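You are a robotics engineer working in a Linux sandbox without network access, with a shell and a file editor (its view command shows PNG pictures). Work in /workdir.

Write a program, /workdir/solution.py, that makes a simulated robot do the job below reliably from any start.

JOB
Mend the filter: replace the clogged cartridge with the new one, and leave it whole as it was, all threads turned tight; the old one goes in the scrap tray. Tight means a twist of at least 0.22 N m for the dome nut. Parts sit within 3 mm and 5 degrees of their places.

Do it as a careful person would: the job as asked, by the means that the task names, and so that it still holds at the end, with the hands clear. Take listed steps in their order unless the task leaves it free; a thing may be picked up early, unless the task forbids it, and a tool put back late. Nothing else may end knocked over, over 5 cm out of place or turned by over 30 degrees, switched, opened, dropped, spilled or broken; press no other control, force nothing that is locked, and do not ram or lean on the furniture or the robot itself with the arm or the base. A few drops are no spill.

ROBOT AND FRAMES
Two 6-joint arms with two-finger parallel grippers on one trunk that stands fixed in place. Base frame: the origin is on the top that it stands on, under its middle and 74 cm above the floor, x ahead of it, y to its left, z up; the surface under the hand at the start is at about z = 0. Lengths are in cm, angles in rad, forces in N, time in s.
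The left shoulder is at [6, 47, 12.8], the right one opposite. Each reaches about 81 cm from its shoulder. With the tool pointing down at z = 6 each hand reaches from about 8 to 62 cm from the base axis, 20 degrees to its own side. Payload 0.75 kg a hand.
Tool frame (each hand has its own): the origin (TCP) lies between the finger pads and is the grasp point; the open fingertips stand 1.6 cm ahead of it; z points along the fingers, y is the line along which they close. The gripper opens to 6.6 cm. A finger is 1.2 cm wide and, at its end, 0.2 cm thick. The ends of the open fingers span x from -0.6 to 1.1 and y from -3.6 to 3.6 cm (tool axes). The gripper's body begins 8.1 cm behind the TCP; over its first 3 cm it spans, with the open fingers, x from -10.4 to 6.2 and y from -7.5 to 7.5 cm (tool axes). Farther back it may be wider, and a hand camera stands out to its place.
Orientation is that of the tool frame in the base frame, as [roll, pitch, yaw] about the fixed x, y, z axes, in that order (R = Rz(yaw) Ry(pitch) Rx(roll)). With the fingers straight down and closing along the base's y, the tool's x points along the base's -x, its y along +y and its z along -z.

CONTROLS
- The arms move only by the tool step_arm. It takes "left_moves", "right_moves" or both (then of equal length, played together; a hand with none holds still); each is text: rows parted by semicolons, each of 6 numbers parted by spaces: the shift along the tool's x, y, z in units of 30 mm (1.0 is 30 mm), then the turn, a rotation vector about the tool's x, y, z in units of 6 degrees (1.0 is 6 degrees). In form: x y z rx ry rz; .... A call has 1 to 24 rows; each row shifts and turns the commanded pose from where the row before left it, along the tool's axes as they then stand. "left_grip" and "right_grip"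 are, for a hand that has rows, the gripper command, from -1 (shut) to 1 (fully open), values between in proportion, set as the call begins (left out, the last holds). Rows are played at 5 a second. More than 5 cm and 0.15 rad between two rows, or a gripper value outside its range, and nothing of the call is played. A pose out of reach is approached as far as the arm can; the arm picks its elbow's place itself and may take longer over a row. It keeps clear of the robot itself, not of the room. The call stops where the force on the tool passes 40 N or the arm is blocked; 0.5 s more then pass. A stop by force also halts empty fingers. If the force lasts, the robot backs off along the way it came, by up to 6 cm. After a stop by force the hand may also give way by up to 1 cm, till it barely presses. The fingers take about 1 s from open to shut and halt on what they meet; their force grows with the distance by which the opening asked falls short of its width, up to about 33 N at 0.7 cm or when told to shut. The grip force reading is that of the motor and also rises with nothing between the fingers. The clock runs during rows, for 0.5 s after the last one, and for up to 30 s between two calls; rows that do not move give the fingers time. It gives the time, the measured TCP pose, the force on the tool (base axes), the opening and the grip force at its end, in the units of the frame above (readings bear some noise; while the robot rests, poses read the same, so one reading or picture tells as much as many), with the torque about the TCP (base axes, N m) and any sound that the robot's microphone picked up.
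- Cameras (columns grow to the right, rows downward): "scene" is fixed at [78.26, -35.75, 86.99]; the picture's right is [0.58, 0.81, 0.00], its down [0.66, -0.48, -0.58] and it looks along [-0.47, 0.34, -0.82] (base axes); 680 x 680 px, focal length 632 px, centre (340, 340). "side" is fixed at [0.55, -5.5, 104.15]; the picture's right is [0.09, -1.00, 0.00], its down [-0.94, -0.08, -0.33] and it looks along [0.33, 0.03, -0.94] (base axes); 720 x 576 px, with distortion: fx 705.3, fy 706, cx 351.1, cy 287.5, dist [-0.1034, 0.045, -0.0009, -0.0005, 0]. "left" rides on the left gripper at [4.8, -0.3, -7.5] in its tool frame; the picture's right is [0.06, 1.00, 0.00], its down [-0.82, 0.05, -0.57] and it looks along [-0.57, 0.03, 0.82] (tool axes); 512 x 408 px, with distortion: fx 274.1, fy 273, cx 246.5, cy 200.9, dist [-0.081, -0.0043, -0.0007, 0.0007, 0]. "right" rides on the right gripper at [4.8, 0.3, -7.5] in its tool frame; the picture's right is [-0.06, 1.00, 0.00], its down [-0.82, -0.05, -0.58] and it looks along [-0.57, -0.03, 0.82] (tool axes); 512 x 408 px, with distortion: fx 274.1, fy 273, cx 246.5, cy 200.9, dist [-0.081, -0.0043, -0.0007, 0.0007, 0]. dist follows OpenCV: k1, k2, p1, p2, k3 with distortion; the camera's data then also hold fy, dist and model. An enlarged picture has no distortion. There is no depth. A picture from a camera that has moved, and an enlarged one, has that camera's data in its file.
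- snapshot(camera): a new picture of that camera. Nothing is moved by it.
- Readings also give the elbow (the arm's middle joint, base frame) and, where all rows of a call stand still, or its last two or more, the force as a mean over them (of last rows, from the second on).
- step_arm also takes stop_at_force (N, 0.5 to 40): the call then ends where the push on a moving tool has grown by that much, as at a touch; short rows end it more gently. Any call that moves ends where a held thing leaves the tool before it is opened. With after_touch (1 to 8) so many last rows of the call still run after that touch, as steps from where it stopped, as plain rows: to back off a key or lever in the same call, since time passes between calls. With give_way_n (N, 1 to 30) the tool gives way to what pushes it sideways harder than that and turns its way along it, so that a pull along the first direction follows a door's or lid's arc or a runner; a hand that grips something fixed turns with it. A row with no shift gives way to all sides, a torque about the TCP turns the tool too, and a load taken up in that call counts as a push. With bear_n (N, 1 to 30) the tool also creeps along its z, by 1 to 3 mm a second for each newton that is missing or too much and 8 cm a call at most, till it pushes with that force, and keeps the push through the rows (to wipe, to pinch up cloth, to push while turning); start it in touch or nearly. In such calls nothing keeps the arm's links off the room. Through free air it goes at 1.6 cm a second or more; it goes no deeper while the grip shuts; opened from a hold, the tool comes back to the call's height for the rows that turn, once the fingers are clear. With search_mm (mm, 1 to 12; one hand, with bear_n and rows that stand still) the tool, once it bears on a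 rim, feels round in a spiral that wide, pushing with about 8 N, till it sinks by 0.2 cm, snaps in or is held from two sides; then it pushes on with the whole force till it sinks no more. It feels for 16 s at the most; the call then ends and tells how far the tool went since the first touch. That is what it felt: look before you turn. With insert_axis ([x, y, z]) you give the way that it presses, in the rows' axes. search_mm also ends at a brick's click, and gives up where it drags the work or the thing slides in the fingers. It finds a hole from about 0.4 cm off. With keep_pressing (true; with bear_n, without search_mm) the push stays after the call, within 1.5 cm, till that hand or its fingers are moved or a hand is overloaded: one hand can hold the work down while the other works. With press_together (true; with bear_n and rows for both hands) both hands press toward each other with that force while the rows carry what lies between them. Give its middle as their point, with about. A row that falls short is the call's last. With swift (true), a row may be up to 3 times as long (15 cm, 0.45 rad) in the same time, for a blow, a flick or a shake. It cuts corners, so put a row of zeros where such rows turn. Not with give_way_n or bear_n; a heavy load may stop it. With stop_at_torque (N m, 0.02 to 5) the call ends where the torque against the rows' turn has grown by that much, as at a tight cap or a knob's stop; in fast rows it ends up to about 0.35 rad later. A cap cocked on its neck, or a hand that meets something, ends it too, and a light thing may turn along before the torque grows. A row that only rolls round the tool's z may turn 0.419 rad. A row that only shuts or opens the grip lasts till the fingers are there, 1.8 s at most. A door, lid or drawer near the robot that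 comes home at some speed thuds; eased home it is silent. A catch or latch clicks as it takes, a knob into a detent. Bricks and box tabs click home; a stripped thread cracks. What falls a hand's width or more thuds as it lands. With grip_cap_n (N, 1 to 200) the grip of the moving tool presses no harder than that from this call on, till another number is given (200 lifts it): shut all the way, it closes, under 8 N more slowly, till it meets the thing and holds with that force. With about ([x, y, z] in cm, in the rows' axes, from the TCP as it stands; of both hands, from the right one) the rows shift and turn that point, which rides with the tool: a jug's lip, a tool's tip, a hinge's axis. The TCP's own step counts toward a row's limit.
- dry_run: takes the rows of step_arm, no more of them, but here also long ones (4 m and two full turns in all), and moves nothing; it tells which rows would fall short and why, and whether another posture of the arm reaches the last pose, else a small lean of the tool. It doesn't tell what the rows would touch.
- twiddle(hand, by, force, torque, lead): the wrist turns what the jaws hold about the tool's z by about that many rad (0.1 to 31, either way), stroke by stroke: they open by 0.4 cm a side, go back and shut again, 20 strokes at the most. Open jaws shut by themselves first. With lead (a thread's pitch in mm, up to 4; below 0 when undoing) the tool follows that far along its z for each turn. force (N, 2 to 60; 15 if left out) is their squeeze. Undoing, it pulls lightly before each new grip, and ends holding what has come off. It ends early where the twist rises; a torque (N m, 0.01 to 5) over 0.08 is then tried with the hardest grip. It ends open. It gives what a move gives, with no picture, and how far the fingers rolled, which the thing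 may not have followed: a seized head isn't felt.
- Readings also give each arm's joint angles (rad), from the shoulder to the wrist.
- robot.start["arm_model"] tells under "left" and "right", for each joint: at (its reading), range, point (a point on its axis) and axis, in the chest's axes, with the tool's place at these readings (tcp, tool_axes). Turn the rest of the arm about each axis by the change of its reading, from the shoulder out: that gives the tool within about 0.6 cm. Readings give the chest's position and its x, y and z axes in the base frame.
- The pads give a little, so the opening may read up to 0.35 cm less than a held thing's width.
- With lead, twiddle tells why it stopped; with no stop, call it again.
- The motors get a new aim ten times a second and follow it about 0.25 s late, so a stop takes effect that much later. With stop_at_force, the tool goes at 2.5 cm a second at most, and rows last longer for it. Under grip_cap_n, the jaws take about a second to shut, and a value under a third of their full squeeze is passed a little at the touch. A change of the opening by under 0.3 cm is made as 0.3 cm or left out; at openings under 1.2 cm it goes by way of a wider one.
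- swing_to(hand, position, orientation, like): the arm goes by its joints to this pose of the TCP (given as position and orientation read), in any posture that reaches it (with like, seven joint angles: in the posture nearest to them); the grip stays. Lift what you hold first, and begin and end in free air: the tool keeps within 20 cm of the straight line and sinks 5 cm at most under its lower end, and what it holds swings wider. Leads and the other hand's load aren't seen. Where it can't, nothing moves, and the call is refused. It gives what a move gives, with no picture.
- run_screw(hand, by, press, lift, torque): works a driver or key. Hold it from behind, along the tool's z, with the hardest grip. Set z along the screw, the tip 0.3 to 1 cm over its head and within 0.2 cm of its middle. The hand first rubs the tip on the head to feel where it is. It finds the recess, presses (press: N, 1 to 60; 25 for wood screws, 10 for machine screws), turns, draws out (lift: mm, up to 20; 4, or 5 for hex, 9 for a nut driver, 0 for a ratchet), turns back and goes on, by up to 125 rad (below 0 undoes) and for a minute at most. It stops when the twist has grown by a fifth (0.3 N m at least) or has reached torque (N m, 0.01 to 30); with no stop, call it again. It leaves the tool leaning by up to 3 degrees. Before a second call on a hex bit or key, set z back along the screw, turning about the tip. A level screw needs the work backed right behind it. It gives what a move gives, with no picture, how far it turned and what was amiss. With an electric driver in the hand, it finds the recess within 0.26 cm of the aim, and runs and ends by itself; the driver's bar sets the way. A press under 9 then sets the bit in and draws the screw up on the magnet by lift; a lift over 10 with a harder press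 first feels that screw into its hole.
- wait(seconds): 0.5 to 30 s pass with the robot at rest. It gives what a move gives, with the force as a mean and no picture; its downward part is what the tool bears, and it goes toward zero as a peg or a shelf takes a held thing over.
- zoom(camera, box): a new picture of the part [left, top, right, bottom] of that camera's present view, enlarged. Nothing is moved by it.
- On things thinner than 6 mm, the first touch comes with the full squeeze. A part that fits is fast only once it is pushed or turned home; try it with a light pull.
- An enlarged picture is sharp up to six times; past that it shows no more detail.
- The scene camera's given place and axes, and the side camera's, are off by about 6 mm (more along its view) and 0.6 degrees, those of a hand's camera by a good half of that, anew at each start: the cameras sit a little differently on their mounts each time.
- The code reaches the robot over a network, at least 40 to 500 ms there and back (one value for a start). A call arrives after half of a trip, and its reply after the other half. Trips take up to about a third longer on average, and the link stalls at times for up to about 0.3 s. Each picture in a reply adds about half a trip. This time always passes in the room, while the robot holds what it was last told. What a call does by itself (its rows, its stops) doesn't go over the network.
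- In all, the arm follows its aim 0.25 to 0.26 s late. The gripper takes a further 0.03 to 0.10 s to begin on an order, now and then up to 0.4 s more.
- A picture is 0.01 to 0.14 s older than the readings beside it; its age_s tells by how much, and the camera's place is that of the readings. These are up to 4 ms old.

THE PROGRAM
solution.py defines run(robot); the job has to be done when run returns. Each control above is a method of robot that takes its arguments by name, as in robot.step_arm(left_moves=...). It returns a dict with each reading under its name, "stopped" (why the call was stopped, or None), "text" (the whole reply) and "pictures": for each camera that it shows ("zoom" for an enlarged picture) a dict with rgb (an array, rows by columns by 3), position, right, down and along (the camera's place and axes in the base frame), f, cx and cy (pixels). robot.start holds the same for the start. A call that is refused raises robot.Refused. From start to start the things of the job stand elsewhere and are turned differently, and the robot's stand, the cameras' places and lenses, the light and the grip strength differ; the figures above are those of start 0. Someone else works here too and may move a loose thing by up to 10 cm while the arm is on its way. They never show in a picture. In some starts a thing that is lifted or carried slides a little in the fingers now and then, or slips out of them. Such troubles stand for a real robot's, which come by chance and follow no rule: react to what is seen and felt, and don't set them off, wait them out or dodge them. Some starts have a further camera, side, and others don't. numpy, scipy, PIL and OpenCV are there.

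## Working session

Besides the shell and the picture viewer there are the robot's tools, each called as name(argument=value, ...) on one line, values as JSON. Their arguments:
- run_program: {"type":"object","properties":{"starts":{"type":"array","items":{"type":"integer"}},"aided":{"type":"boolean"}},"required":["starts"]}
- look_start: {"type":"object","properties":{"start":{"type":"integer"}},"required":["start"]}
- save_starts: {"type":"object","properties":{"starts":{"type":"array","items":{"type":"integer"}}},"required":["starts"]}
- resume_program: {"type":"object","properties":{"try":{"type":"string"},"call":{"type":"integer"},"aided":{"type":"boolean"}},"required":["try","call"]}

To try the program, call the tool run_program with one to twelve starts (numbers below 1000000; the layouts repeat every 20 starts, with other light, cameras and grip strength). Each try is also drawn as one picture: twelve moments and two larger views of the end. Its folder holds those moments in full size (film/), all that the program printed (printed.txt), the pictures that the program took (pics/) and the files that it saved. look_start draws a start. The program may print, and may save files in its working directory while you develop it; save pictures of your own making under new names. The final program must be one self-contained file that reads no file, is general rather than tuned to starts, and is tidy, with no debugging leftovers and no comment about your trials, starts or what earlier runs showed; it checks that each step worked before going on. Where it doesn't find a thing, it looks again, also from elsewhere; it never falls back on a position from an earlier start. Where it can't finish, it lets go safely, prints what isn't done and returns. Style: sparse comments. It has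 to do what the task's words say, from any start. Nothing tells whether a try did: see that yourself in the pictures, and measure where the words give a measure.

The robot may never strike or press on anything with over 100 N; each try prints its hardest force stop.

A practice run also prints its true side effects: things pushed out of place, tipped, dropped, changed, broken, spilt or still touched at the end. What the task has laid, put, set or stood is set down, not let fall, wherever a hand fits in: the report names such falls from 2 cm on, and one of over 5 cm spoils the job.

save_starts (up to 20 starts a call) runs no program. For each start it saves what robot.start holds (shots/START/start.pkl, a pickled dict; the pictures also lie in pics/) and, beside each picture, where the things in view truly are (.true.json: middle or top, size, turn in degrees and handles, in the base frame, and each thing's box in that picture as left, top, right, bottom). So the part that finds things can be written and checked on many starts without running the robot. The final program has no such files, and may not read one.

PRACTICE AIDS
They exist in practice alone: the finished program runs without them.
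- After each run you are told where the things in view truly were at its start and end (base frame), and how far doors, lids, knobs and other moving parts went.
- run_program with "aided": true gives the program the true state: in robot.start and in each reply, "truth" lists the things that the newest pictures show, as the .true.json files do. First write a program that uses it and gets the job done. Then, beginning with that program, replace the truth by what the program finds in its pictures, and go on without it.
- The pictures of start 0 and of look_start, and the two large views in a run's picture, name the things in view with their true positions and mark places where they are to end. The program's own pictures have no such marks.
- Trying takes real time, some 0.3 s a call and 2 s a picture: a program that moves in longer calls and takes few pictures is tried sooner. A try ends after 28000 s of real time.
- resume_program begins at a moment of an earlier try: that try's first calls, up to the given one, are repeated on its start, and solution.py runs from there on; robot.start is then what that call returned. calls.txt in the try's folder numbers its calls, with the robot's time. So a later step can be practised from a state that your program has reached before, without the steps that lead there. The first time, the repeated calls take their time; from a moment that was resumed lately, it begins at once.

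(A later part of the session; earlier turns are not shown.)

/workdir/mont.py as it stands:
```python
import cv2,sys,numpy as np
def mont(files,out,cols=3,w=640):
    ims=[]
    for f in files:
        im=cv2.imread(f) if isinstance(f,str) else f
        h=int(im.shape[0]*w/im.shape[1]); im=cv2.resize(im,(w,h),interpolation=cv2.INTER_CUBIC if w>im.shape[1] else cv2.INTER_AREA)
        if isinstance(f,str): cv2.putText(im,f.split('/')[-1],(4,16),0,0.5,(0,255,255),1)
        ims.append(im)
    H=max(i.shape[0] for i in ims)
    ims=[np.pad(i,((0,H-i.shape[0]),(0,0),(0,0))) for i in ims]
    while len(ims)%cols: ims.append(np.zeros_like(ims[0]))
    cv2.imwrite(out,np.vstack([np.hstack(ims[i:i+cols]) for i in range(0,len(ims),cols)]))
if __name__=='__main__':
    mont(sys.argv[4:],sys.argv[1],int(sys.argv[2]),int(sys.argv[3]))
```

```bash
cd /workdir; d=$(ls -d runs/* | tail -1); cat $d/printed.txt | tr -d ','
```

```text
/workdir/runs/004_start1
start 0.0 [26.99 10.22 29.15] [3.129 -0.007 3.138] [1.052 0.281 0.0 0.981 0.0 1.894 1.047] [-0.6 0.1 0.4] [0.04 0.04 0.01] 6.6 0.0 None
zero 0.9 [26.99 10.22 29.14] [3.129 -0.007 3.138] [1.052 0.281 0.0 0.981 0.0 1.894 1.047] [0.2 0.5 0.6] [0.02 0.06 0.02] 6.6 0.1 None
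zero 2.0 [26.99 10.22 29.14] [3.129 -0.007 3.138] [1.052 0.281 0.0 0.981 0.0 1.894 1.047] [1.2 0.4 -0.4] [-0.01 0.06 0.01] 6.6 0.1 None
zero 3.1 [26.99 10.22 29.14] [3.129 -0.007 3.138] [1.052 0.281 0.0 0.981 0.0 1.894 1.047] [-0.8 -0.4 0.8] [0.05 0.04 0.0] 6.6 0.1 None
y+12 4.8 [27.23 22.28 28.78] [3.128 -0.013 3.14] [0.862 -0.082 0.0 1.466 0.0 1.777 0.859] [5.0 -6.9 5.1] [0.22 0.16 0.05] 6.6 0.1 None
zero 5.9 [27.21 22.31 28.73] [3.126 -0.013 3.138] [0.862 -0.082 0.0 1.47 0.0 1.777 0.859] [5.4 -8.1 6.1] [0.21 0.17 0.02] 6.6 0.1 None
zero 7.0 [27.2 22.32 28.73] [3.126 -0.013 3.14] [0.862 -0.084 0.0 1.47 0.0 1.775 0.859] [5.7 -6.9 5.6] [0.2 0.16 -0.02] 6.6 0.1 None
ax0 0.2 8.2 [27.13 22.32 28.74] [3.126 -0.013 3.138] [0.862 -0.086 0.0 1.471 0.0 1.775 0.859] [5.2 -6.1 3.0] [0.01 0.0 0.0] 6.6 0.0 None
ax0 0.2 9.3 [26.92 22.21 28.83] [3.129 -0.01 3.138] [0.869 -0.089 0.0 1.471 0.0 1.775 0.866] [7.3 -6.3 3.5] [-0.01 -0.06 0.0] 6.6 0.1 None
ax0 0.2 10.4 [26.73 22.24 28.95] [3.131 -0.009 3.138] [0.874 -0.094 0.0 1.473 0.0 1.775 0.869] [7.0 -6.7 4.8] [-0.18 -0.15 0.0] 6.6 0.1 None
ax0 0.2 11.5 [26.45 22.2 29.04] [3.131 -0.009 3.138] [0.881 -0.099 0.0 1.477 0.0 1.778 0.878] [6.1 -6.8 4.6] [-0.21 -0.23 -0.01] 6.6 0.0 None
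ax0 0.2 12.6 [26.36 22.17 29.03] [3.131 -0.009 3.138] [0.885 -0.099 0.0 1.477 0.0 1.778 0.88] [6.5 -7.0 3.8] [-0.23 -0.19 -0.01] 6.6 0.0 None
ax0 0.2 13.7 [26.12 22.19 29.04] [3.131 -0.009 3.14] [0.89 -0.105 0.0 1.482 0.0 1.778 0.887] [6.8 -6.3 4.6] [-0.15 -0.17 0.0] 6.6 0.1 None
ax0 0.2 14.8 [25.87 22.17 29.09] [3.129 -0.009 3.14] [0.895 -0.108 0.0 1.485 0.0 1.78 0.892] [6.4 -7.4 5.1] [-0.09 -0.03 -0.03] 6.6 0.0 None
ax0 0.2 15.9 [25.57 22.2 29.08] [3.129 -0.009 3.138] [0.902 -0.115 0.0 1.492 0.0 1.78 0.899] [6.3 -7.5 5.4] [-0.06 -0.09 -0.01] 6.6 0.1 None
ax0 -0.2 16.9 [25.52 22.2 29.09] [3.129 -0.009 3.138] [0.904 -0.117 0.0 1.492 0.0 1.78 0.899] [1.5 -1.9 -0.7] [-0.13 -0.17 0.03] 6.6 0.0 None
ax0 -0.2 18.0 [25.62 22.29 29.13] [3.129 -0.009 3.138] [0.899 -0.117 0.0 1.492 0.0 1.78 0.895] [-3.1 3.1 -5.2] [-0.18 -0.16 0.02] 6.6 0.0 None
ax0 -0.2 19.1 [25.83 22.38 29.29] [3.133 -0.007 3.138] [0.892 -0.117 0.0 1.487 0.0 1.782 0.888] [-4.0 5.0 -6.4] [-0.2 -0.2 0.02] 6.6 0.1 None
ax0 -0.2 20.2 [26.04 22.47 29.32] [3.133 -0.007 3.138] [0.885 -0.115 0.0 1.484 0.0 1.784 0.881] [-4.8 5.2 -4.6] [-0.04 -0.04 0.02] 6.6 0.0 None
ax0 -0.2 21.3 [26.18 22.47 29.31] [3.133 -0.007 3.138] [0.881 -0.11 0.0 1.48 0.0 1.784 0.876] [-5.3 5.5 -5.9] [-0.09 -0.12 0.01] 6.6 0.1 None
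ax0 -0.2 22.4 [26.38 22.45 29.25] [3.131 -0.009 3.136] [0.878 -0.106 0.0 1.477 0.0 1.784 0.873] [-5.1 5.8 -5.1] [-0.01 -0.01 0.01] 6.6 0.1 None
ax0 -0.2 23.5 [26.65 22.53 29.23] [3.131 -0.009 3.138] [0.871 -0.101 0.0 1.473 0.0 1.784 0.866] [-4.7 5.6 -5.7] [0.03 -0.01 0.03] 6.6 0.0 None
ax0 -0.2 24.6 [26.83 22.47 29.22] [3.133 -0.009 3.138] [0.867 -0.096 0.0 1.468 0.0 1.784 0.862] [-4.6 5.3 -4.8] [0.04 0.02 0.01] 6.6 0.1 None
ax1 0.2 25.7 [26.95 22.55 29.24] [3.133 -0.007 3.138] [0.862 -0.096 0.0 1.466 0.0 1.784 0.857] [-1.7 1.4 -0.5] [0.05 -0.01 -0.01] 6.6 0.0 None
ax1 0.2 26.8 [27.04 22.63 29.25] [3.133 -0.007 3.138] [0.859 -0.096 0.0 1.466 0.0 1.784 0.853] [-0.2 0.4 -1.7] [-0.16 -0.15 0.0] 6.6 0.0 None
ax1 0.2 27.8 [27.18 22.75 29.24] [3.133 -0.007 3.138] [0.853 -0.096 0.0 1.466 0.0 1.784 0.848] [4.7 -5.0 3.3] [-0.11 -0.11 0.01] 6.6 0.0 None
ax1 0.2 28.9 [27.16 22.81 29.2] [3.131 -0.009 3.138] [0.852 -0.098 0.0 1.468 0.0 1.784 0.846] [5.9 -6.6 5.1] [-0.09 -0.05 0.02] 6.6 0.1 None
ax1 0.2 30.0 [27.15 23.04 29.16] [3.129 -0.011 3.136] [0.848 -0.101 0.0 1.477 0.0 1.784 0.843] [5.3 -6.7 4.1] [-0.1 -0.08 0.03] 6.6 0.1 None
ax1 0.2 31.1 [27.12 23.26 29.15] [3.129 -0.011 3.136] [0.843 -0.108 0.0 1.484 0.0 1.784 0.838] [6.2 -7.8 5.0] [0.01 -0.01 -0.01] 6.6 0.1 None
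ax1 0.2 32.2 [27.1 23.47 29.06] [3.128 -0.012 3.138] [0.84 -0.112 0.0 1.491 0.0 1.784 0.834] [5.6 -8.2 6.1] [0.19 0.15 0.05] 6.6 0.0 None
ax1 0.2 33.2 [27.02 23.72 29.13] [3.129 -0.012 3.138] [0.836 -0.12 0.0 1.497 0.0 1.784 0.831] [6.1 -8.2 6.3] [0.14 0.11 0.04] 6.6 0.0 None
ax1 -0.2 34.4 [27.01 23.73 29.13] [3.129 -0.012 3.138] [0.836 -0.122 0.0 1.497 0.0 1.784 0.831] [3.7 -4.4 3.6] [0.18 0.17 0.0] 6.6 0.1 None
ax1 -0.2 35.5 [26.96 23.69 29.14] [3.129 -0.012 3.138] [0.838 -0.122 0.0 1.497 0.0 1.784 0.834] [-1.1 2.9 -3.0] [0.17 0.13 -0.03] 6.6 0.1 None
ax1 -0.2 36.5 [27.0 23.47 29.32] [3.135 -0.007 3.138] [0.841 -0.119 0.0 1.489 0.0 1.784 0.838] [-4.7 6.8 -7.0] [-0.1 -0.14 0.01] 6.6 0.0 None
ax1 -0.2 37.6 [26.96 23.27 29.31] [3.135 -0.007 3.138] [0.846 -0.115 0.0 1.484 0.0 1.784 0.843] [-4.2 6.4 -6.6] [-0.11 -0.09 0.01] 6.6 0.2 None
ax1 -0.2 38.8 [26.96 23.03 29.38] [3.134 -0.005 3.138] [0.852 -0.11 0.0 1.477 0.0 1.785 0.848] [-4.7 6.6 -7.0] [-0.22 -0.2 -0.01] 6.6 0.1 None
ax1 -0.2 39.8 [26.86 22.91 29.37] [3.135 -0.007 3.138] [0.857 -0.108 0.0 1.475 0.0 1.785 0.853] [-5.0 5.6 -7.1] [-0.19 -0.16 0.0] 6.6 0.1 None
ax1 -0.2 40.9 [26.92 22.68 29.27] [3.133 -0.007 3.138] [0.86 -0.101 0.0 1.47 0.0 1.785 0.857] [-4.0 6.2 -4.3] [0.04 0.03 -0.05] 6.6 0.0 None
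ax1 -0.2 42.0 [26.86 22.55 29.28] [3.133 -0.007 3.138] [0.864 -0.098 0.0 1.466 0.0 1.785 0.86] [-3.9 6.5 -6.3] [0.01 0.02 -0.03] 6.6 0.0 None
ax2 0.2 43.1 [26.87 22.54 29.3] [3.133 -0.007 3.138] [0.864 -0.098 0.0 1.466 0.0 1.785 0.86] [-3.2 3.9 -2.8] [0.23 0.21 -0.03] 6.6 0.0 None
ax2 0.2 44.2 [26.95 22.42 29.18] [3.136 -0.003 3.138] [0.864 -0.098 0.0 1.47 0.0 1.775 0.86] [2.6 -1.9 5.1] [0.24 0.19 0.01] 6.6 0.0 None
ax2 0.2 45.3 [26.99 22.4 28.95] [3.136 -0.005 3.138] [0.864 -0.098 0.0 1.477 0.0 1.77 0.86] [2.3 -2.6 5.4] [0.26 0.2 0.01] 6.6 0.0 None
ax2 0.2 46.4 [26.99 22.38 28.69] [3.136 -0.005 3.138] [0.864 -0.098 0.0 1.487 0.0 1.759 0.86] [3.0 -2.7 5.1] [0.19 0.19 0.01] 6.6 0.0 None
ax2 0.2 47.4 [26.97 22.37 28.45] [3.135 -0.007 3.138] [0.864 -0.098 0.0 1.496 0.0 1.756 0.86] [3.7 -3.9 5.7] [0.23 0.17 -0.01] 6.6 0.1 None
ax2 0.2 48.5 [27.01 22.33 28.32] [3.135 -0.005 3.138] [0.866 -0.098 0.0 1.499 0.0 1.749 0.862] [2.2 -2.3 4.4] [0.25 0.16 0.03] 6.6 0.1 None
ax2 0.2 49.7 [26.99 22.36 27.97] [3.133 -0.009 3.138] [0.866 -0.098 0.0 1.51 0.0 1.742 0.862] [4.1 -4.4 5.5] [0.23 0.18 -0.01] 6.6 0.1 None
ax2 0.2 50.8 [27.02 22.31 27.9] [3.135 -0.007 3.138] [0.866 -0.098 0.0 1.513 0.0 1.737 0.862] [3.5 -4.1 5.1] [0.2 0.21 0.02] 6.6 0.1 None
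ax2 -0.2 51.8 [27.02 22.32 27.89] [3.133 -0.007 3.138] [0.866 -0.098 0.0 1.515 0.0 1.737 0.862] [2.9 -3.4 3.1] [0.04 0.06 0.0] 6.6 0.0 None
ax2 -0.2 52.9 [26.95 22.38 27.86] [3.129 -0.01 3.138] [0.866 -0.098 0.0 1.515 0.0 1.742 0.862] [-1.5 2.4 -5.1] [-0.24 -0.18 0.02] 6.6 0.0 None
ax2 -0.2 54.0 [26.94 22.38 28.09] [3.131 -0.009 3.138] [0.866 -0.098 0.0 1.506 0.0 1.747 0.862] [-3.2 3.5 -6.3] [-0.19 -0.18 0.0] 6.6 0.0 None
ax2 -0.2 55.1 [26.92 22.42 28.31] [3.133 -0.008 3.138] [0.866 -0.098 0.0 1.501 0.0 1.752 0.862] [-3.9 4.7 -6.1] [-0.23 -0.19 -0.02] 6.6 0.1 None
ax2 -0.2 56.2 [26.93 22.4 28.5] [3.133 -0.008 3.138] [0.866 -0.098 0.0 1.492 0.0 1.759 0.862] [-2.7 4.6 -6.5] [-0.2 -0.19 0.0] 6.6 0.0 None
ax2 -0.2 57.2 [26.94 22.41 28.9] [3.135 -0.005 3.138] [0.866 -0.098 0.0 1.48 0.0 1.768 0.862] [-4.5 6.8 -6.4] [-0.2 -0.17 -0.01] 6.6 0.0 None
ax2 -0.2 58.4 [26.91 22.43 29.09] [3.135 -0.005 3.138] [0.866 -0.098 0.0 1.473 0.0 1.775 0.862] [-4.5 6.7 -7.2] [-0.22 -0.19 0.03] 6.6 0.1 None
ax2 -0.2 59.5 [26.89 22.42 29.27] [3.135 -0.005 3.138] [0.866 -0.096 0.0 1.464 0.0 1.782 0.862] [-4.3 6.9 -6.5] [-0.24 -0.22 0.01] 6.6 0.0 None
wait 63.3 [26.91 22.39 29.32] [3.136 -0.005 3.138] [0.866 -0.096 0.0 1.463 0.0 1.782 0.862] [-4.0 4.6 -4.2] [-0.23 -0.18 -0.01] 6.6 0.0 None
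grip 0.5 64.8 [26.88 22.39 29.31] [3.133 -0.009 3.138] [0.866 -0.093 0.0 1.459 0.002 1.787 0.862] [-0.8 1.4 -1.4] [0.25 0.08 0.0] 5.0 0.1 None
grip 0 66.1 [26.9 22.4 29.32] [3.133 -0.009 3.138] [0.866 -0.093 0.0 1.459 0.0 1.787 0.862] [-2.5 1.8 -2.1] [0.18 0.06 -0.03] 3.28 0.0 None
grip -0.5 67.4 [26.93 22.37 29.32] [3.133 -0.009 3.138] [0.866 -0.093 0.0 1.459 0.002 1.787 0.862] [-1.1 0.9 -0.6] [0.18 0.06 0.06] 1.6 0.0 None
grip -0.9 68.7 [26.98 22.41 29.32] [3.131 -0.007 3.138] [0.866 -0.093 0.0 1.459 -0.002 1.787 0.862] [-1.3 3.4 -3.0] [-0.06 0.08 -0.02] 0.4 0.1 None
grip -1 69.8 [26.96 22.38 29.33] [3.133 -0.007 3.138] [0.866 -0.093 0.0 1.457 0.0 1.787 0.862] [-1.7 2.3 -0.7] [0.17 0.07 -0.02] 0.0 25.4 None
grip 0 71.3 [26.94 22.35 29.34] [3.135 -0.009 3.138] [0.866 -0.093 0.0 1.457 0.002 1.787 0.862] [-1.7 1.1 -0.7] [0.19 0.05 0.03] 3.28 0.0 None
grip 0.1 72.4 [26.97 22.41 29.35] [3.133 -0.005 3.138] [0.866 -0.093 0.0 1.457 -0.002 1.787 0.862] [-2.2 3.2 -2.1] [-0.09 0.07 0.0] 3.6 0.0 None
grip 0.15 73.9 [27.02 22.44 29.36] [3.131 -0.003 3.138] [0.866 -0.093 0.0 1.457 -0.003 1.787 0.862] [-0.2 0.2 -0.4] [-0.06 0.03 -0.01] 3.92 0.0 None
grip 1 75.4 [26.99 22.41 29.36] [3.133 -0.005 3.138] [0.866 -0.093 0.0 1.457 -0.002 1.787 0.862] [1.7 -1.2 1.9] [0.22 0.06 0.03] 6.6 0.1 None
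{'stopped': None 'text': 'left hand would fall short: row 4 (row 4: joint 5 at its end (1 is at the shoulder); short by 1.9 cm and 0.0 rad; no clear posture reaches the last pose from here; it does with the tool turned by [-0.524 0.0 0.0] rad about the base axes)' 'left hand would fall short': 'row 4 (row 4: joint 5 at its end (1 is at the shoulder); short by 1.9 cm and 0.0 rad; no clear posture reaches the last pose from here; it does with the tool turned by [-0.524 0.0 0.0] rad about the base axes)' 'pictures': {}}
{'stopped': None 'text': 'every row is in reach' 'every row is in reach': '' 'pictures': {}}
y-12 78.0 [27.06 10.67 29.45] [3.135 -0.002 3.138] [1.045 0.264 0.0 0.995 -0.002 1.89 1.042] [-6.2 11.2 -8.8] [-0.26 -0.14 0.0] 6.6 0.0 None
y-.5 79.1 [27.0 10.08 29.4] [3.135 -0.002 3.14] [1.054 0.284 0.0 0.965 -0.002 1.899 1.051] [-6.5 11.1 -8.3] [-0.23 -0.14 -0.01] 6.6 0.1 None
y-.5 80.2 [27.06 9.54 29.28] [3.133 -0.002 3.138] [1.059 0.307 0.0 0.937 -0.002 1.906 1.056] [-6.3 11.1 -9.0] [-0.22 -0.15 0.0] 6.6 0.0 None
y-.5 81.3 [26.98 9.0 29.28] [3.133 -0.002 3.138] [1.068 0.326 0.0 0.906 -0.002 1.916 1.063] [-6.4 12.4 -8.8] [-0.23 -0.14 0.01] 6.6 0.0 None
y-.5 82.4 [26.99 8.5 29.25] [3.135 -0.002 3.138] [1.073 0.347 0.0 0.876 -0.002 1.927 1.068] [-6.1 12.5 -9.4] [-0.26 -0.14 -0.06] 6.6 0.1 None
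y-.5 83.5 [27.0 7.96 29.22] [3.133 -0.002 3.14] [1.079 0.372 0.0 0.84 -0.002 1.939 1.075] [-6.6 12.7 -9.1] [-0.27 -0.14 -0.05] 6.6 0.1 None
y-.5 84.6 [27.02 7.43 29.17] [3.133 -0.002 3.14] [1.084 0.394 0.0 0.803 -0.002 1.953 1.08] [-7.0 13.0 -8.9] [-0.28 -0.14 0.02] 6.6 0.1 None
y-.5 85.7 [26.97 6.91 29.21] [3.135 -0.002 3.14] [1.089 0.419 0.0 0.761 -0.002 1.969 1.086] [-6.2 12.9 -9.6] [-0.22 -0.11 -0.03] 6.6 0.0 None
y-.5 86.8 [26.96 6.38 29.21] [3.133 -0.002 3.138] [1.096 0.449 0.0 0.714 -0.002 1.988 1.091] [-6.3 13.7 -10.3] [-0.27 -0.17 0.0] 6.6 0.0 None
y-.5 87.9 [26.99 5.8 29.21] [3.133 -0.002 3.138] [1.1 0.48 0.0 0.661 -0.002 2.009 1.096] [-7.1 14.8 -11.1] [-0.24 -0.14 -0.06] 6.6 0.1 None
y-.5 89.0 [26.98 5.39 29.29] [3.133 -0.002 3.138] [1.105 0.51 0.0 0.606 -0.002 2.035 1.1] [-8.4 15.5 -9.8] [-0.31 -0.14 -0.04] 6.6 0.0 None
y-.5 90.1 [27.08 4.93 29.25] [3.133 -0.002 3.14] [1.107 0.545 0.0 0.548 -0.002 2.059 1.103] [-7.1 14.5 -10.1] [-0.24 -0.12 -0.06] 6.6 0.0 None
y-.5 91.2 [27.05 4.38 29.34] [3.133 -0.002 3.14] [1.114 0.592 0.0 0.457 -0.002 2.101 1.108] [-6.2 15.0 -10.0] [-0.23 -0.09 -0.03] 6.6 0.1 None
y-.5 92.5 [27.05 3.95 29.32] [3.133 -0.002 3.14] [1.117 0.641 0.0 0.367 -0.002 2.142 1.112] [-5.8 12.0 -7.7] [-0.28 -0.12 -0.02] 6.6 0.1 None
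y-.5 93.6 [26.97 3.54 29.2] [3.133 -0.002 3.138] [1.122 0.696 0.0 0.265 -0.002 2.189 1.117] [-2.5 6.8 -2.1] [-0.28 -0.11 -0.03] 6.6 0.1 None
t: 93.6
left_position: [26.97 3.54 29.2]
left_orientation: [3.133 -0.002 3.138]
left_ft_force: [-2.5 6.8 -2.1]
left_ft_torque: [-0.28 -0.11 -0.03]
left_opening: 6.6
left_gripper_force: 0.1
left_joint angles: [1.122 0.696 0.0 0.265 -0.002 2.189 1.117]
left_elbow: [16.31 25.5 31.98]
right_position: [30.08 -35.76 29.1]
right_orientation: [-3.138 -0.018 -3.136]
right_ft_force: [3.7 2.2 2.2]
right_ft_torque: [-0.02 0.09 0.01]
right_opening: 6.6
right_gripper_force: 0.0
right_joint angles: [0.435 -0.278 0.0 1.656 0.003 1.782 0.429]
right_elbow: [3.69 -48.09 43.3]
left joints allow a turn about the tool's z of: [4.189 -1.92]
chest position: [-0.01 -0.01 12.8]
chest axes: [[1.0 0.0 0.0] [0.0 1.0 0.0] [0.0 0.0 1.0]]
y+.5 94.7 [26.94 3.6 27.91] [3.107 -0.014 3.138] [1.122 0.642 0.0 0.421 -0.002 2.119 1.117] [7.7 -15.3 6.5] [0.25 0.14 0.03] 6.6 0.1 None
y+.5 95.8 [26.99 4.06 28.23] [3.114 -0.01 3.14] [1.117 0.6 0.0 0.483 -0.002 2.087 1.114] [9.2 -19.5 9.7] [0.25 0.14 -0.03] 6.6 0.1 None
y+.5 96.9 [26.93 4.64 28.22] [3.114 -0.01 3.138] [1.114 0.55 0.0 0.576 -0.002 2.046 1.108] [10.2 -19.2 10.6] [0.23 0.14 -0.02] 6.6 0.1 None
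y+.5 98.0 [26.83 5.15 28.32] [3.116 -0.01 3.138] [1.11 0.515 0.0 0.635 -0.002 2.021 1.105] [9.8 -19.4 10.2] [0.22 0.14 0.02] 6.6 0.0 None
y+.5 99.1 [26.97 5.74 28.38] [3.116 -0.01 3.138] [1.103 0.485 0.0 0.682 -0.002 2.002 1.098] [9.1 -18.2 9.9] [0.22 0.15 0.01] 6.6 0.1 None
y+.5 100.2 [26.92 6.15 28.36] [3.116 -0.01 3.138] [1.1 0.463 0.0 0.721 -0.002 1.986 1.094] [8.6 -18.2 10.3] [0.24 0.11 0.0] 6.6 0.1 None
y+.5 101.3 [27.04 6.62 28.39] [3.116 -0.01 3.138] [1.091 0.438 0.0 0.761 -0.002 1.97 1.087] [8.7 -17.3 9.6] [0.23 0.16 0.01] 6.6 0.0 None
y+.5 102.3 [27.08 7.09 28.45] [3.117 -0.01 3.14] [1.086 0.417 0.0 0.792 -0.002 1.96 1.082] [7.8 -17.3 9.4] [0.25 0.14 0.03] 6.6 0.0 None
y+.5 103.4 [27.09 7.57 28.42] [3.117 -0.01 3.14] [1.08 0.394 0.0 0.831 -0.002 1.944 1.077] [8.1 -16.5 9.5] [0.25 0.12 -0.01] 6.6 0.0 None
y+.5 104.5 [27.06 8.11 28.4] [3.117 -0.01 3.138] [1.075 0.37 0.0 0.871 -0.002 1.929 1.072] [8.2 -16.1 8.7] [0.24 0.12 0.02] 6.6 0.1 None
y+.5 105.6 [27.0 8.67 28.41] [3.117 -0.01 3.138] [1.07 0.344 0.0 0.909 -0.002 1.915 1.066] [8.1 -15.6 9.0] [0.22 0.09 0.03] 6.6 0.0 None
y+.5 106.8 [27.04 9.1 28.51] [3.117 -0.01 3.138] [1.065 0.328 0.0 0.93 -0.002 1.909 1.059] [7.8 -15.2 8.6] [0.26 0.15 0.05] 6.6 0.1 None
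y+.5 107.8 [26.96 9.66 28.47] [3.119 -0.01 3.138] [1.059 0.304 0.0 0.969 -0.002 1.894 1.056] [8.4 -13.5 8.7] [0.25 0.12 0.03] 6.6 0.1 None
y+.5 108.9 [26.94 10.1 28.53] [3.119 -0.01 3.14] [1.056 0.286 0.0 0.995 -0.002 1.887 1.051] [6.9 -14.3 7.8] [0.29 0.1 0.02] 6.6 0.0 None
```

```bash
cd /workdir; mkdir -p dev; cat > dev/kin.py <<'E'
import numpy as np, cv2, pickle, time
from scipy.spatial.transform import Rotation as Rot

UPPER, FORE, WRIST = 30.59, 30.0, 19.97
SHOULDER = {'left': np.array([6.0, 47.0, 12.8]), 'right': np.array([6.0, -47.0, 12.8])}
LO = np.array([-3.05, -1.81, 0.2, -3.05, -1.83, -3.05]); HI = np.array([3.05, 1.22, 3.1, 3.05, 2.19, 3.05])
def rv(v): return Rot.from_rotvec(v).as_matrix()
def logr(R): return Rot.from_matrix(R).as_rotvec()
def pose(R, p):
    T = np.eye(4); T[:3, :3] = R; T[:3, 3] = p; return T
def inv(T): return pose(T[:3, :3].T, -T[:3, :3].T @ T[:3, 3])
FLANGE = np.array([[0, 0, 1.0], [0, 1, 0], [-1, 0, 0]])
def signs(h): return np.array([-1, 1, 1, -1, 1, -1.0]) if h == 'left' else np.ones(6)
def fk(h, q, full=False):
    a, s, e, r, p, w = np.asarray(q) * signs(h)
    R0 = rv([0, 0, a])
    el = SHOULDER[h] + R0 @ rv([0, s - 1.3751, 0]) @ [UPPER, 0, 0]
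    R2 = R0 @ rv([0, s + e - np.pi / 2, 0])
    wr = el + R2 @ [FORE, 0, 0]
    R3 = R2 @ rv([r, 0, 0])
    R5 = R3 @ rv([0, p, 0]) @ rv([w, 0, 0])
    T = pose(R5 @ FLANGE, wr + R5 @ [WRIST, 0, 0])
    if not full: return T
    ax = np.array([[0, 0, 1], R0[:, 1], R0[:, 1], R2[:, 0], R3[:, 1], R5[:, 0]]) * signs(h)[:, None]
    pt = np.array([SHOULDER[h], SHOULDER[h], el, wr, wr, wr])
    return T, np.vstack([np.cross(ax, T[:3, 3] - pt).T, ax.T])
def ik(h, T, near=None):
    d = T[:3, 3] - WRIST * T[:3, 2] - SHOULDER[h]
    a = np.arctan2(d[1], d[0]); L = np.linalg.norm(d)
    if L > UPPER + FORE: return None
    bend = np.arccos((L * L - UPPER ** 2 - FORE ** 2) / (2 * UPPER * FORE))
    e1 = np.arcsin(d[2] / L) + np.arctan2(FORE * np.sin(bend), UPPER + FORE * np.cos(bend))
    s = 1.3751 - e1; e = np.pi / 2 - s - (e1 - bend)
    M = (rv([0, 0, a]) @ rv([0, s + e - np.pi / 2, 0])).T @ T[:3, :3] @ FLANGE.T
    r, p, w = Rot.from_matrix(M).as_euler('XYX')
    return np.array([a, s, e, r, p, w]) * signs(h)
def tool(yaw, tilt):
    """tool x at tilt 0 points along -(cos yaw, sin yaw); tilt>0 leans z toward (cos yaw, sin yaw)"""
    return rv([0, 0, yaw]) @ rv([0, -tilt, 0]) @ np.diag([-1.0, 1, -1])
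def rd_pose(r, h): return pose(Rot.from_euler('xyz', r[h + '_orientation']).as_matrix(), r[h + '_position'])
def rd_q(r, h): return np.delete(np.array(r[h + '_joint angles']), 2)
def row(A, B):
    D = inv(A) @ B
    return ' '.join('%.5f' % v for v in np.r_[D[:3, 3] / 3, logr(D[:3, :3]) / np.radians(6)])
class Bot:
    def __init__(s, robot):
        s.r = robot; s.last = robot.start; s.cmd = {h: rd_pose(s.last, h) for h in SHOULDER}; s.log = []; s.pics = []
    def play(s, h, Ts, **kw):
        for i in range(0, len(Ts), 24):
            part = [s.cmd[h]] + list(Ts[i:i + 24])
            s.last = s.r.step_arm(**{h + '_moves': ';'.join(row(a, b) for a, b in zip(part, part[1:]))}, **kw)
            s.cmd[h] = part[-1]
            s.log.append((h, s.cmd[h], {k: v for k, v in s.last.items() if k != 'pictures'}))
            if s.last['stopped']: print('STOP', s.last['stopped']); break
        return s.last
    def line(s, h, T, step=2.0, **kw):
        A = s.cmd[h]; w = logr(A[:3, :3].T @ T[:3, :3]); d = T[:3, 3] - A[:3, 3]
        n = int(max(np.linalg.norm(d) / step, np.linalg.norm(w) / 0.13)) + 1
        return s.play(h, [pose(A[:3, :3] @ rv(w * k / n), A[:3, 3] + d * k / n) for k in range(1, n + 1)], **kw)
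    def joint(s, h, T, **kw):
        q0 = ik(h, s.cmd[h]); q1 = ik(h, T)
        n = 1
        while True:
            Ts = [fk(h, q0 + (q1 - q0) * k / n) for k in range(n + 1)]
            if all(np.linalg.norm((inv(a) @ b)[:3, 3]) < 3.5 and np.linalg.norm(logr((inv(a) @ b)[:3, :3])) < 0.14 for a, b in zip(Ts, Ts[1:])): break
            n += 1
        return s.play(h, Ts[1:], **kw)
    def grip(s, h, w, **kw):
        return s.play(h, [s.cmd[h]], **{h + '_grip': float(np.clip(w / 3.3 - 1, -1, 1))}, **kw)
    def snap(s, cam, tag='', box=None):
        r = s.r.snapshot(camera=cam) if box is None else s.r.zoom(camera=cam, box=[int(b) for b in box])
        p = list(r['pictures'].values())[0]
        s.pics.append(dict(cam=cam, tag=tag, pic=p, read={k: v for k, v in s.last.items() if k != 'pictures'}, truth=r.get('truth'), cmd=dict(s.cmd)))
        s.truth = {t['name']: t for t in r.get('truth', [])}
        return p
    def save(s): pickle.dump(dict(log=s.log, pics=s.pics), open('data.pkl', 'wb'))
    def show(s, tag, h):
        r = s.last
        print(tag, r['t'], r[h+'_position'], r[h+'_joint angles'], 'F', r[h+'_ft_force'], r[h+'_ft_torque'], 'open', r[h+'_opening'], r[h+'_gripper_force'], r['stopped'])
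E
cat > /tmp/a.py <<'E'
exec(open('dev/kin.py').read())
np.set_printoptions(precision=3,suppress=True)
for s in (0,10,17):
    d=pickle.load(open(f'shots/{s}/start.pkl','rb'))
    for h in SHOULDER:
        T=rd_pose(d,h);q=rd_q(d,h);D=inv(T)@fk(h,q)
        print(D[:3,3],logr(D[:3,:3]),ik(h,T)-q)
h='left';P=np.array([33,2,24.]);d=P-SHOULDER[h];az=np.arctan2(d[1],d[0])
for ph in (5,10,15,20,30):
  for z in (24,12,2):
    P[2]=z
    print(ph,z,ik(h,pose(tool(az+np.pi+np.radians(ph),-np.radians(33)),P)))
E
python3 /tmp/a.py
cat > dev/e1.py <<'E'
def run(robot):
    b=Bot(robot); T={t['name']:t for t in robot.start['truth']}
    F=np.array(T['filter head']['centre'][:2]+[0])
    b.joint('left',pose(tool(0,0),[24,50,32]))
    h='right'; d=F-SHOULDER[h]; az=np.arctan2(d[1],d[0])
    for tag,R,zs in (('vert',tool(az,0),(26,22,19.5)),('under',tool(az,0.57),(26,20)),('x',tool(az,0),(26,)),('side',tool(az+1.57,0),(26,20,26)),('top',tool(az+np.pi-0.3,-0.57),(30,25,20))):
        for z in zs:
            b.joint(h,pose(R,F+[0,0,z])); b.show(tag,h); b.snap(h,tag)
    b.snap(h,'z',[166,130,326,258])
    b.snap('scene'); b.snap('side')
    b.grip(h,3.4); b.snap(h); b.grip(h,0.3); b.snap(h); b.snap(h,'z',[166,100,326,228])
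    b.save()
E
cat dev/kin.py dev/e1.py > solution.py
```

```text
[-0.006 -0.007 -0.042] [ 0.002  0.    -0.001] [ 0.001  0.     0.001 -0.001  0.001 -0.001]
[-0.004 -0.004 -0.034] [-0.001 -0.001 -0.002] [ 0.     0.001  0.    -0.     0.     0.002]
[ 0.01   0.009 -0.005] [ 0.    -0.001  0.001] [-0.     0.001 -0.001  0.     0.001  0.001]
[ 0.038 -0.01  -0.019] [ 0.     0.002 -0.001] [ 0.    -0.001  0.001  0.    -0.003  0.001]
[ 0.074  0.008 -0.024] [-0.     0.001  0.   ] [ 0.     0.001 -0.001  0.    -0.002  0.   ]
[-0.004 -0.037 -0.011] [-0.    -0.     0.001] [ 0.001  0.001 -0.001 -0.     0.     0.   ]
5 24 [ 1.053  0.195  1.387 -0.072  0.988 -3.01 ]
5 12 [ 1.053  0.275  1.683 -0.104  0.613 -2.964]
5 2 [ 1.053  0.44   1.802 -0.185  0.331 -2.874]
10 24 [ 1.076  0.201  1.379 -0.141  1.001 -2.88 ]
10 12 [ 1.076  0.28   1.676 -0.203  0.631 -2.792]
10 2 [ 1.076  0.444  1.795 -0.346  0.357 -2.63 ]
15 24 [ 1.097  0.21   1.366 -0.207  1.024 -2.754]
15 12 [ 1.097  0.287  1.664 -0.291  0.66  -2.631]
15 2 [ 1.097  0.451  1.783 -0.473  0.396 -2.422]
20 24 [ 1.118  0.222  1.349 -0.268  1.055 -2.633]
20 12 [ 1.118  0.298  1.647 -0.367  0.698 -2.482]
20 2 [ 1.118  0.46   1.767 -0.565  0.445 -2.249]
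30 24 [ 1.156  0.258  1.298 -0.372  1.136 -2.412]
30 12 [ 1.156  0.329  1.601 -0.48   0.794 -2.225]
30 2 [ 1.156  0.486  1.721 -0.668  0.56  -1.985]
```

run_program(starts=[17], aided=true)

```text
start 17: the program ran to its end; ended at 34 s after 33 calls; force stops 0; side effects: none; picture: runs/005_start17/film.png
truly, at the start (base frame, cm): filter head middle [31.5, -8.2, 8.0], turned -67.0 degrees; new cartridge middle [27.1, 14.2, 4.0], turned -102.0 degrees; pressure disc middle [31.5, -8.2, 13.4], turned -67.0 degrees; filter dome middle [31.5, -8.2, 9.4], turned -67.0 degrees; dome nut middle [31.5, -8.2, 15.4], turned -67.0 degrees; clogged cartridge middle [31.5, -8.2, 8.8], turned -67.0 degrees; scrap top [30.1, -31.6, 0.4], turned -122.0 degrees; scrap tray middle [30.1, -31.6, 1.8], turned -122.0 degrees; filter leaflet middle [53.4, 21.9, 13.3], turned -87.0 degrees
truly, at the end (base frame, cm): filter head middle [31.5, -8.2, 8.0], turned -67.0 degrees; new cartridge middle [27.1, 14.2, 4.0], turned -102.0 degrees; pressure disc middle [31.5, -8.2, 13.4], turned -67.0 degrees; filter dome middle [31.5, -8.2, 9.4], turned -67.0 degrees; dome nut middle [31.5, -8.2, 15.4], turned -67.0 degrees; clogged cartridge middle [31.5, -8.2, 8.8], turned -67.0 degrees; scrap top [30.1, -31.6, 0.4], turned -122.0 degrees; scrap tray middle [30.1, -31.6, 1.8], turned -122.0 degrees; filter leaflet middle [53.4, 21.9, 13.3], turned -87.0 degrees
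vert 4.3 [31.45, -8.24, 25.85] [0.991, 0.415, 0.0, 0.888, -0.005, 1.845, 0.002] F [-8.7, -12.8, -9.2] [0.12, -0.18, -0.03] open 6.6 0.1 None
vert 6.0 [31.6, -8.02, 21.0] [0.991, 0.403, 0.0, 1.07, -0.005, 1.691, 0.002] F [11.2, 14.5, 4.8] [-0.23, 0.03, -0.02] open 6.6 0.1 None
vert 7.5 [31.56, -8.01, 18.58] [0.993, 0.396, 0.0, 1.162, -0.005, 1.606, 0.0] F [9.2, 14.5, 3.2] [-0.21, 0.03, -0.01] open 6.6 0.1 None
under 9.9 [31.66, -8.0, 25.25] [0.991, 0.01, 0.0, 1.576, -0.009, 1.007, 0.003] F [7.1, 9.1, 4.7] [-0.13, 0.13, -0.03] open 6.6 0.0 None
under 11.6 [31.48, -8.16, 20.3] [0.993, 0.009, 0.0, 1.751, -0.009, 0.813, 0.003] F [2.0, 1.4, 4.7] [-0.1, 0.17, 0.01] open 6.6 0.0 None
x 13.9 [31.41, -8.31, 25.92] [0.993, 0.407, 0.0, 0.899, -0.007, 1.836, 0.002] F [-9.1, -13.0, -8.1] [-0.01, -0.16, -0.04] open 6.6 0.1 None
side 17.5 [31.46, -8.18, 25.97] [0.993, 0.419, 0.0, 0.876, -0.007, 1.85, -1.566] F [-8.9, -13.5, -8.8] [0.14, -0.21, -0.03] open 6.6 0.1 None
side 19.2 [31.77, -7.83, 19.21] [0.991, 0.408, 0.0, 1.121, -0.007, 1.637, -1.567] F [9.8, 15.6, 4.0] [-0.22, 0.03, -0.03] open 6.6 0.1 None
side 20.9 [31.54, -8.3, 25.76] [0.99, 0.414, 0.0, 0.892, -0.007, 1.841, -1.569] F [-9.4, -12.1, -7.7] [0.15, -0.18, -0.05] open 6.6 0.1 None
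top 24.4 [31.67, -8.04, 29.39] [1.077, 0.037, 0.0, 1.407, -0.225, 1.189, -2.716] F [6.7, 11.2, 5.8] [-0.13, 0.23, -0.05] open 6.6 0.1 None
top 26.1 [31.54, -8.19, 24.25] [1.079, 0.021, 0.0, 1.599, -0.25, 1.016, -2.677] F [5.8, 11.3, 3.6] [-0.12, 0.17, -0.06] open 6.6 0.0 None
top 27.7 [31.48, -8.25, 20.47] [1.079, 0.021, 0.0, 1.735, -0.281, 0.86, -2.625] F [0.3, 1.0, 4.9] [-0.1, 0.16, -0.06] open 6.6 0.0 None
```

```bash
cd /workdir; d=$(ls -d runs/* | tail -1); python3 mont.py my/a.png 4 500 $(ls $d/pics/*.png | grep -v /000_)
```

```text
(no output)
```

View /workdir/my/a.png

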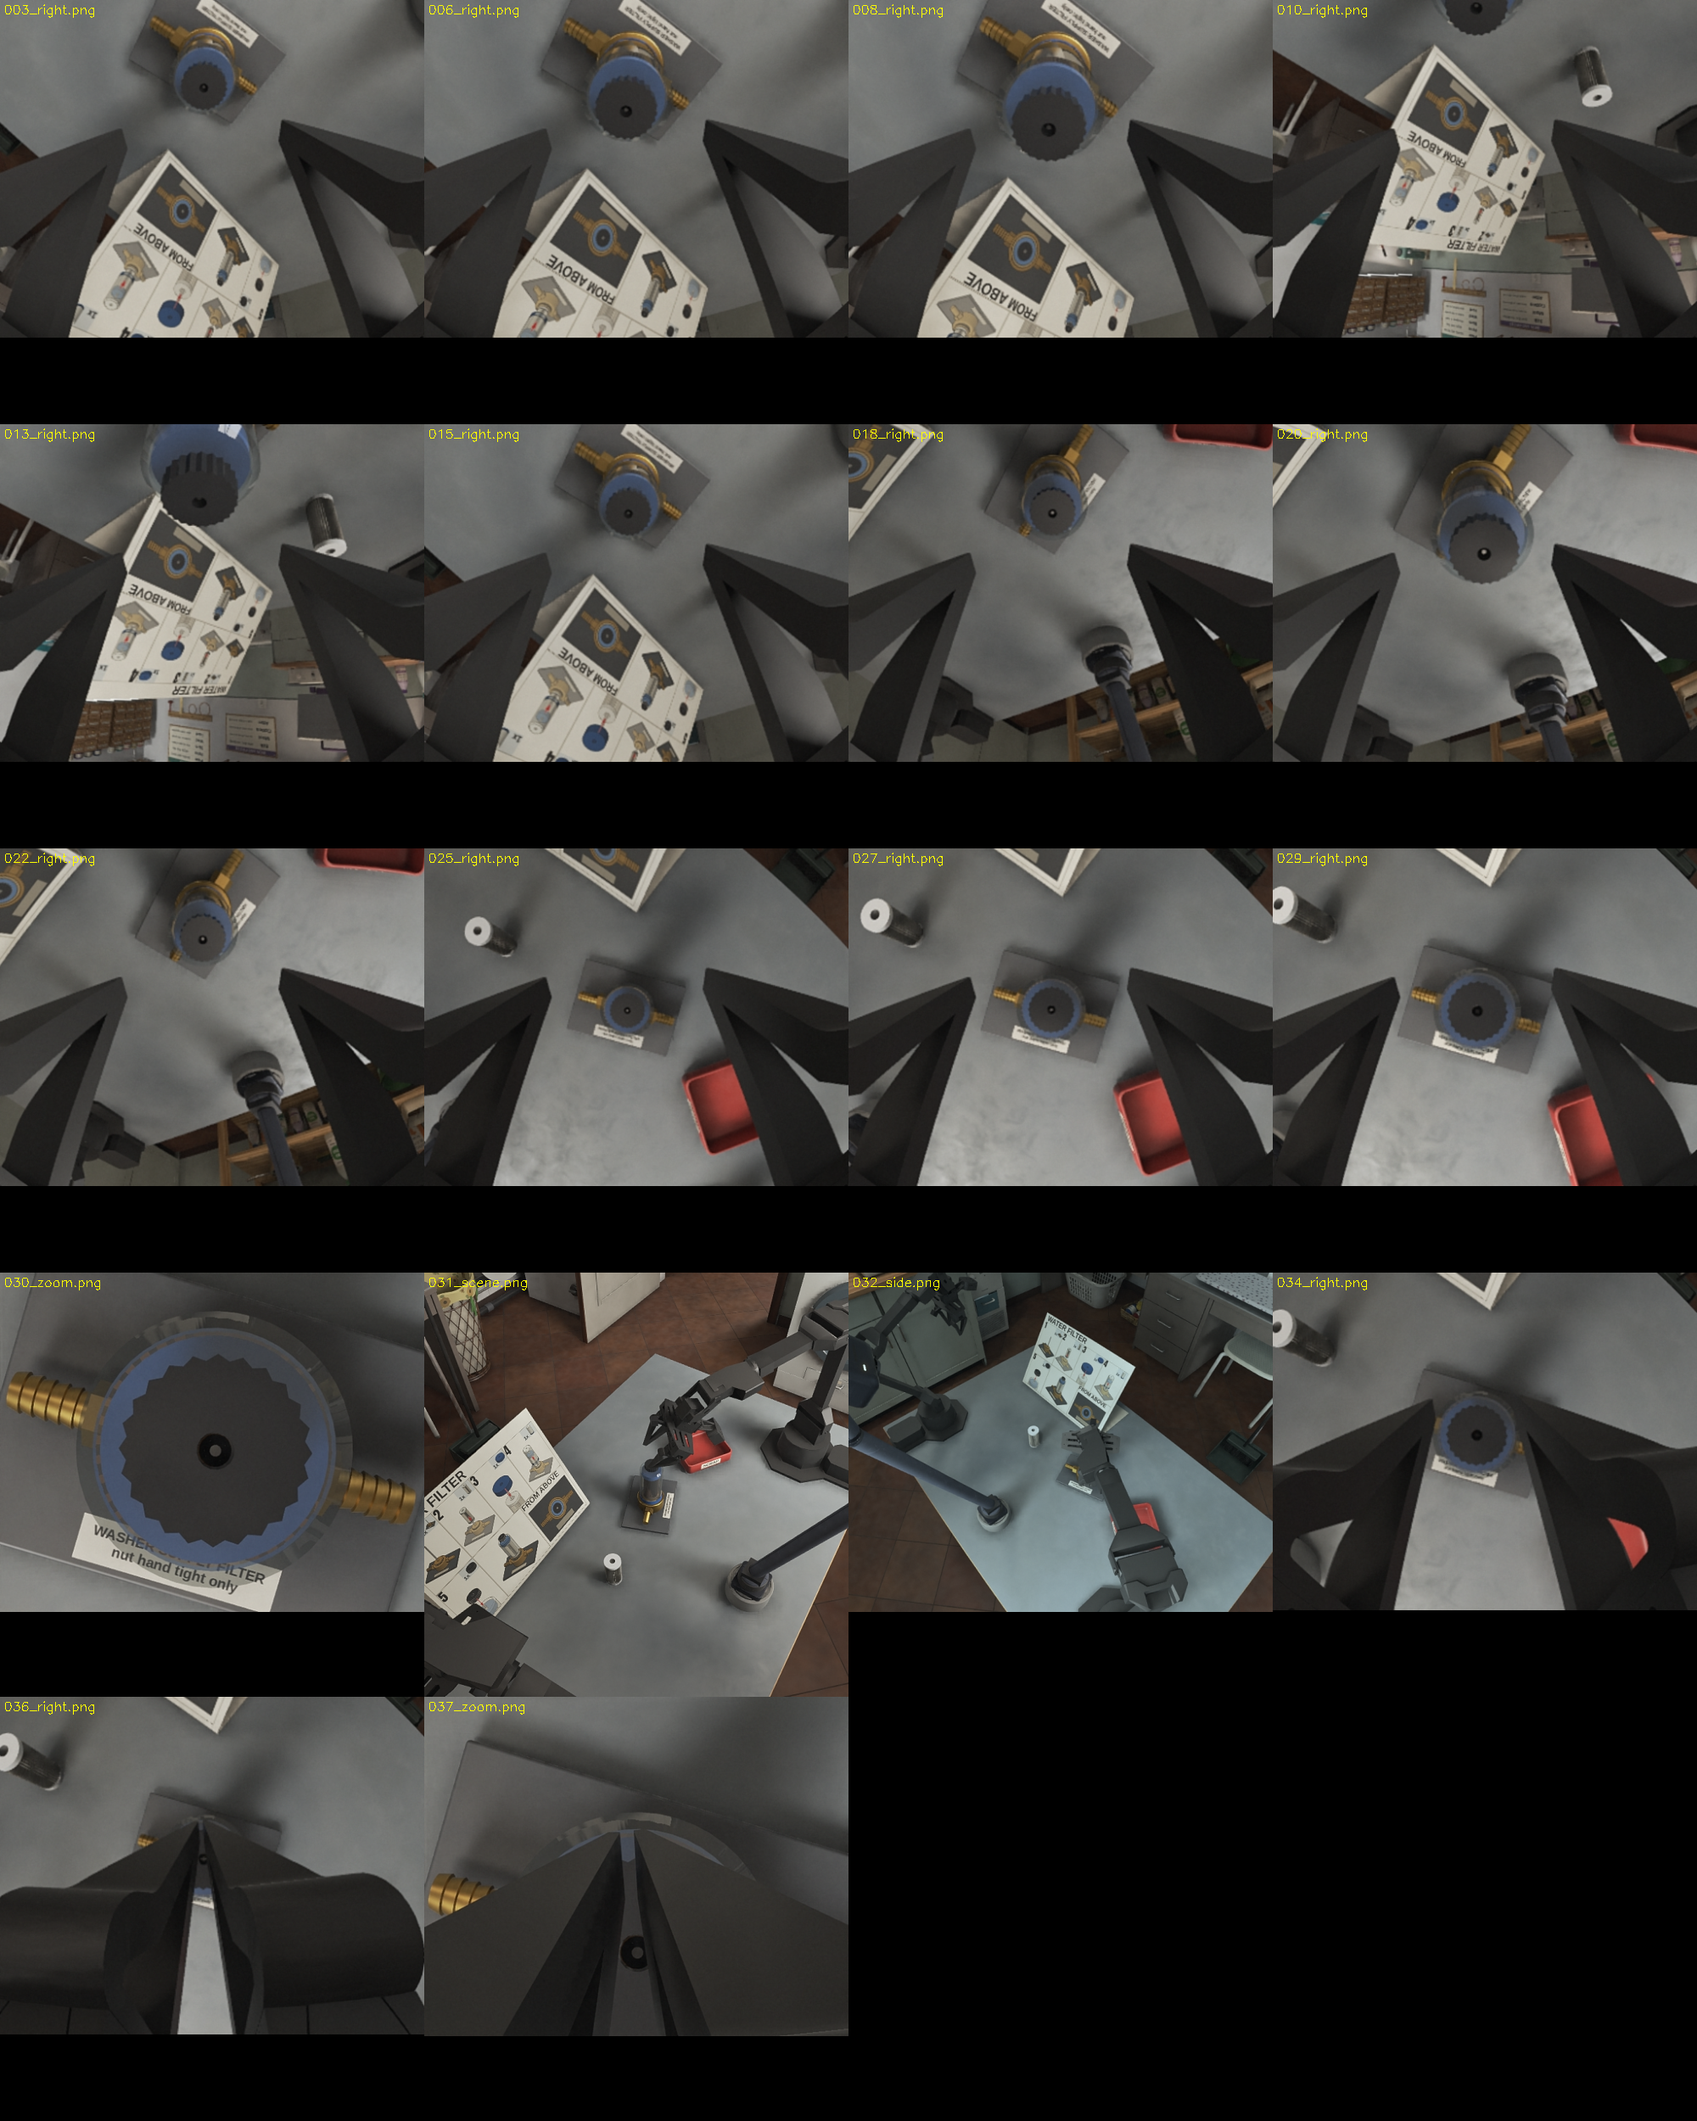

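```bash
cd /workdir; cat > dev/e2.py <<'E'
def run(robot):
    b=Bot(robot); T={t['name']:t for t in robot.start['truth']}
    F=np.array(T['filter head']['centre'][:2]+[0])
    b.joint('left',pose(tool(0,0),[24,50,32]))
    h='right'; d=F-SHOULDER[h]; az=np.arctan2(d[1],d[0])
    rng=np.random.default_rng(0)
    for T0 in (pose(tool(az+np.pi-0.3,-0.57),F+[0,0,25]),pose(tool(0,0),[60,-47,17]),pose(tool(np.pi-0.3,-0.57),[45,-47,12])):
        b.joint(h,T0); q0=ik(h,T0)
        for i in range(30):
            q=q0+rng.normal(size=6)*0.02
            b.line(h,fk(h,q))
            if i%5==0: b.play(h,[b.cmd[h]]*4)
        b.joint(h,pose(tool(0,0.3),[40,-40,30]))
    b.save()
E
cat dev/kin.py dev/e2.py > solution.py
```

```text
(no output)
```

run_program(starts=[17,3], aided=true)

```text
start 17: the program ran to its end; ended at 165 s after 117 calls; force stops 0; side effects: none; picture: runs/006_start17/film.png
truly, at the start (base frame, cm): filter head middle [31.5, -8.2, 8.0], turned -67.0 degrees; new cartridge middle [27.1, 14.2, 4.0], turned -102.0 degrees; pressure disc middle [31.5, -8.2, 13.4], turned -67.0 degrees; filter dome middle [31.5, -8.2, 9.4], turned -67.0 degrees; dome nut middle [31.5, -8.2, 15.4], turned -67.0 degrees; clogged cartridge middle [31.5, -8.2, 8.8], turned -67.0 degrees; scrap top [30.1, -31.6, 0.4], turned -122.0 degrees; scrap tray middle [30.1, -31.6, 1.8], turned -122.0 degrees; filter leaflet middle [53.4, 21.9, 13.3], turned -87.0 degrees
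truly, at the end (base frame, cm): filter head middle [31.5, -8.2, 8.0], turned -67.0 degrees; new cartridge middle [27.1, 14.2, 4.0], turned -102.0 degrees; pressure disc middle [31.5, -8.2, 13.4], turned -67.0 degrees; filter dome middle [31.5, -8.2, 9.4], turned -67.0 degrees; dome nut middle [31.5, -8.2, 15.4], turned -67.0 degrees; clogged cartridge middle [31.5, -8.2, 8.8], turned -67.0 degrees; scrap top [30.1, -31.6, 0.4], turned -122.0 degrees; scrap tray middle [30.1, -31.6, 1.8], turned -122.0 degrees

start 3: the program ran to its end; ended at 140 s after 117 calls; force stops 0; side effects: none; picture: runs/006_start3/film.png
truly, at the start (base frame, cm): filter head middle [34.6, 0.0, 8.0], turned -96.0 degrees; new cartridge middle [33.5, 20.9, 4.0], turned -96.0 degrees; pressure disc middle [34.6, 0.0, 13.4], turned -96.0 degrees; filter dome middle [34.6, 0.0, 9.4], turned -96.0 degrees; dome nut middle [34.6, 0.0, 15.4], turned -96.0 degrees; clogged cartridge middle [34.6, 0.0, 8.8], turned -96.0 degrees; scrap top [39.0, -21.4, 0.4], turned -100.0 degrees; scrap tray middle [39.0, -21.4, 1.8], turned -100.0 degrees; filter leaflet middle [52.2, 33.5, 13.3], turned -97.0 degrees
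truly, at the end (base frame, cm): filter head middle [34.6, 0.0, 8.0], turned -96.0 degrees; new cartridge middle [33.5, 20.9, 4.0], turned -96.0 degrees; pressure disc middle [34.6, 0.0, 13.4], turned -96.0 degrees; filter dome middle [34.6, 0.0, 9.4], turned -96.0 degrees; dome nut middle [34.6, 0.0, 15.4], turned -96.0 degrees; clogged cartridge middle [34.6, 0.0, 8.8], turned -96.0 degrees; scrap top [39.0, -21.4, 0.4], turned -100.0 degrees; scrap tray middle [39.0, -21.4, 1.8], turned -100.0 degrees; filter leaflet middle [52.2, 33.5, 13.3], turned -97.0 degrees
```

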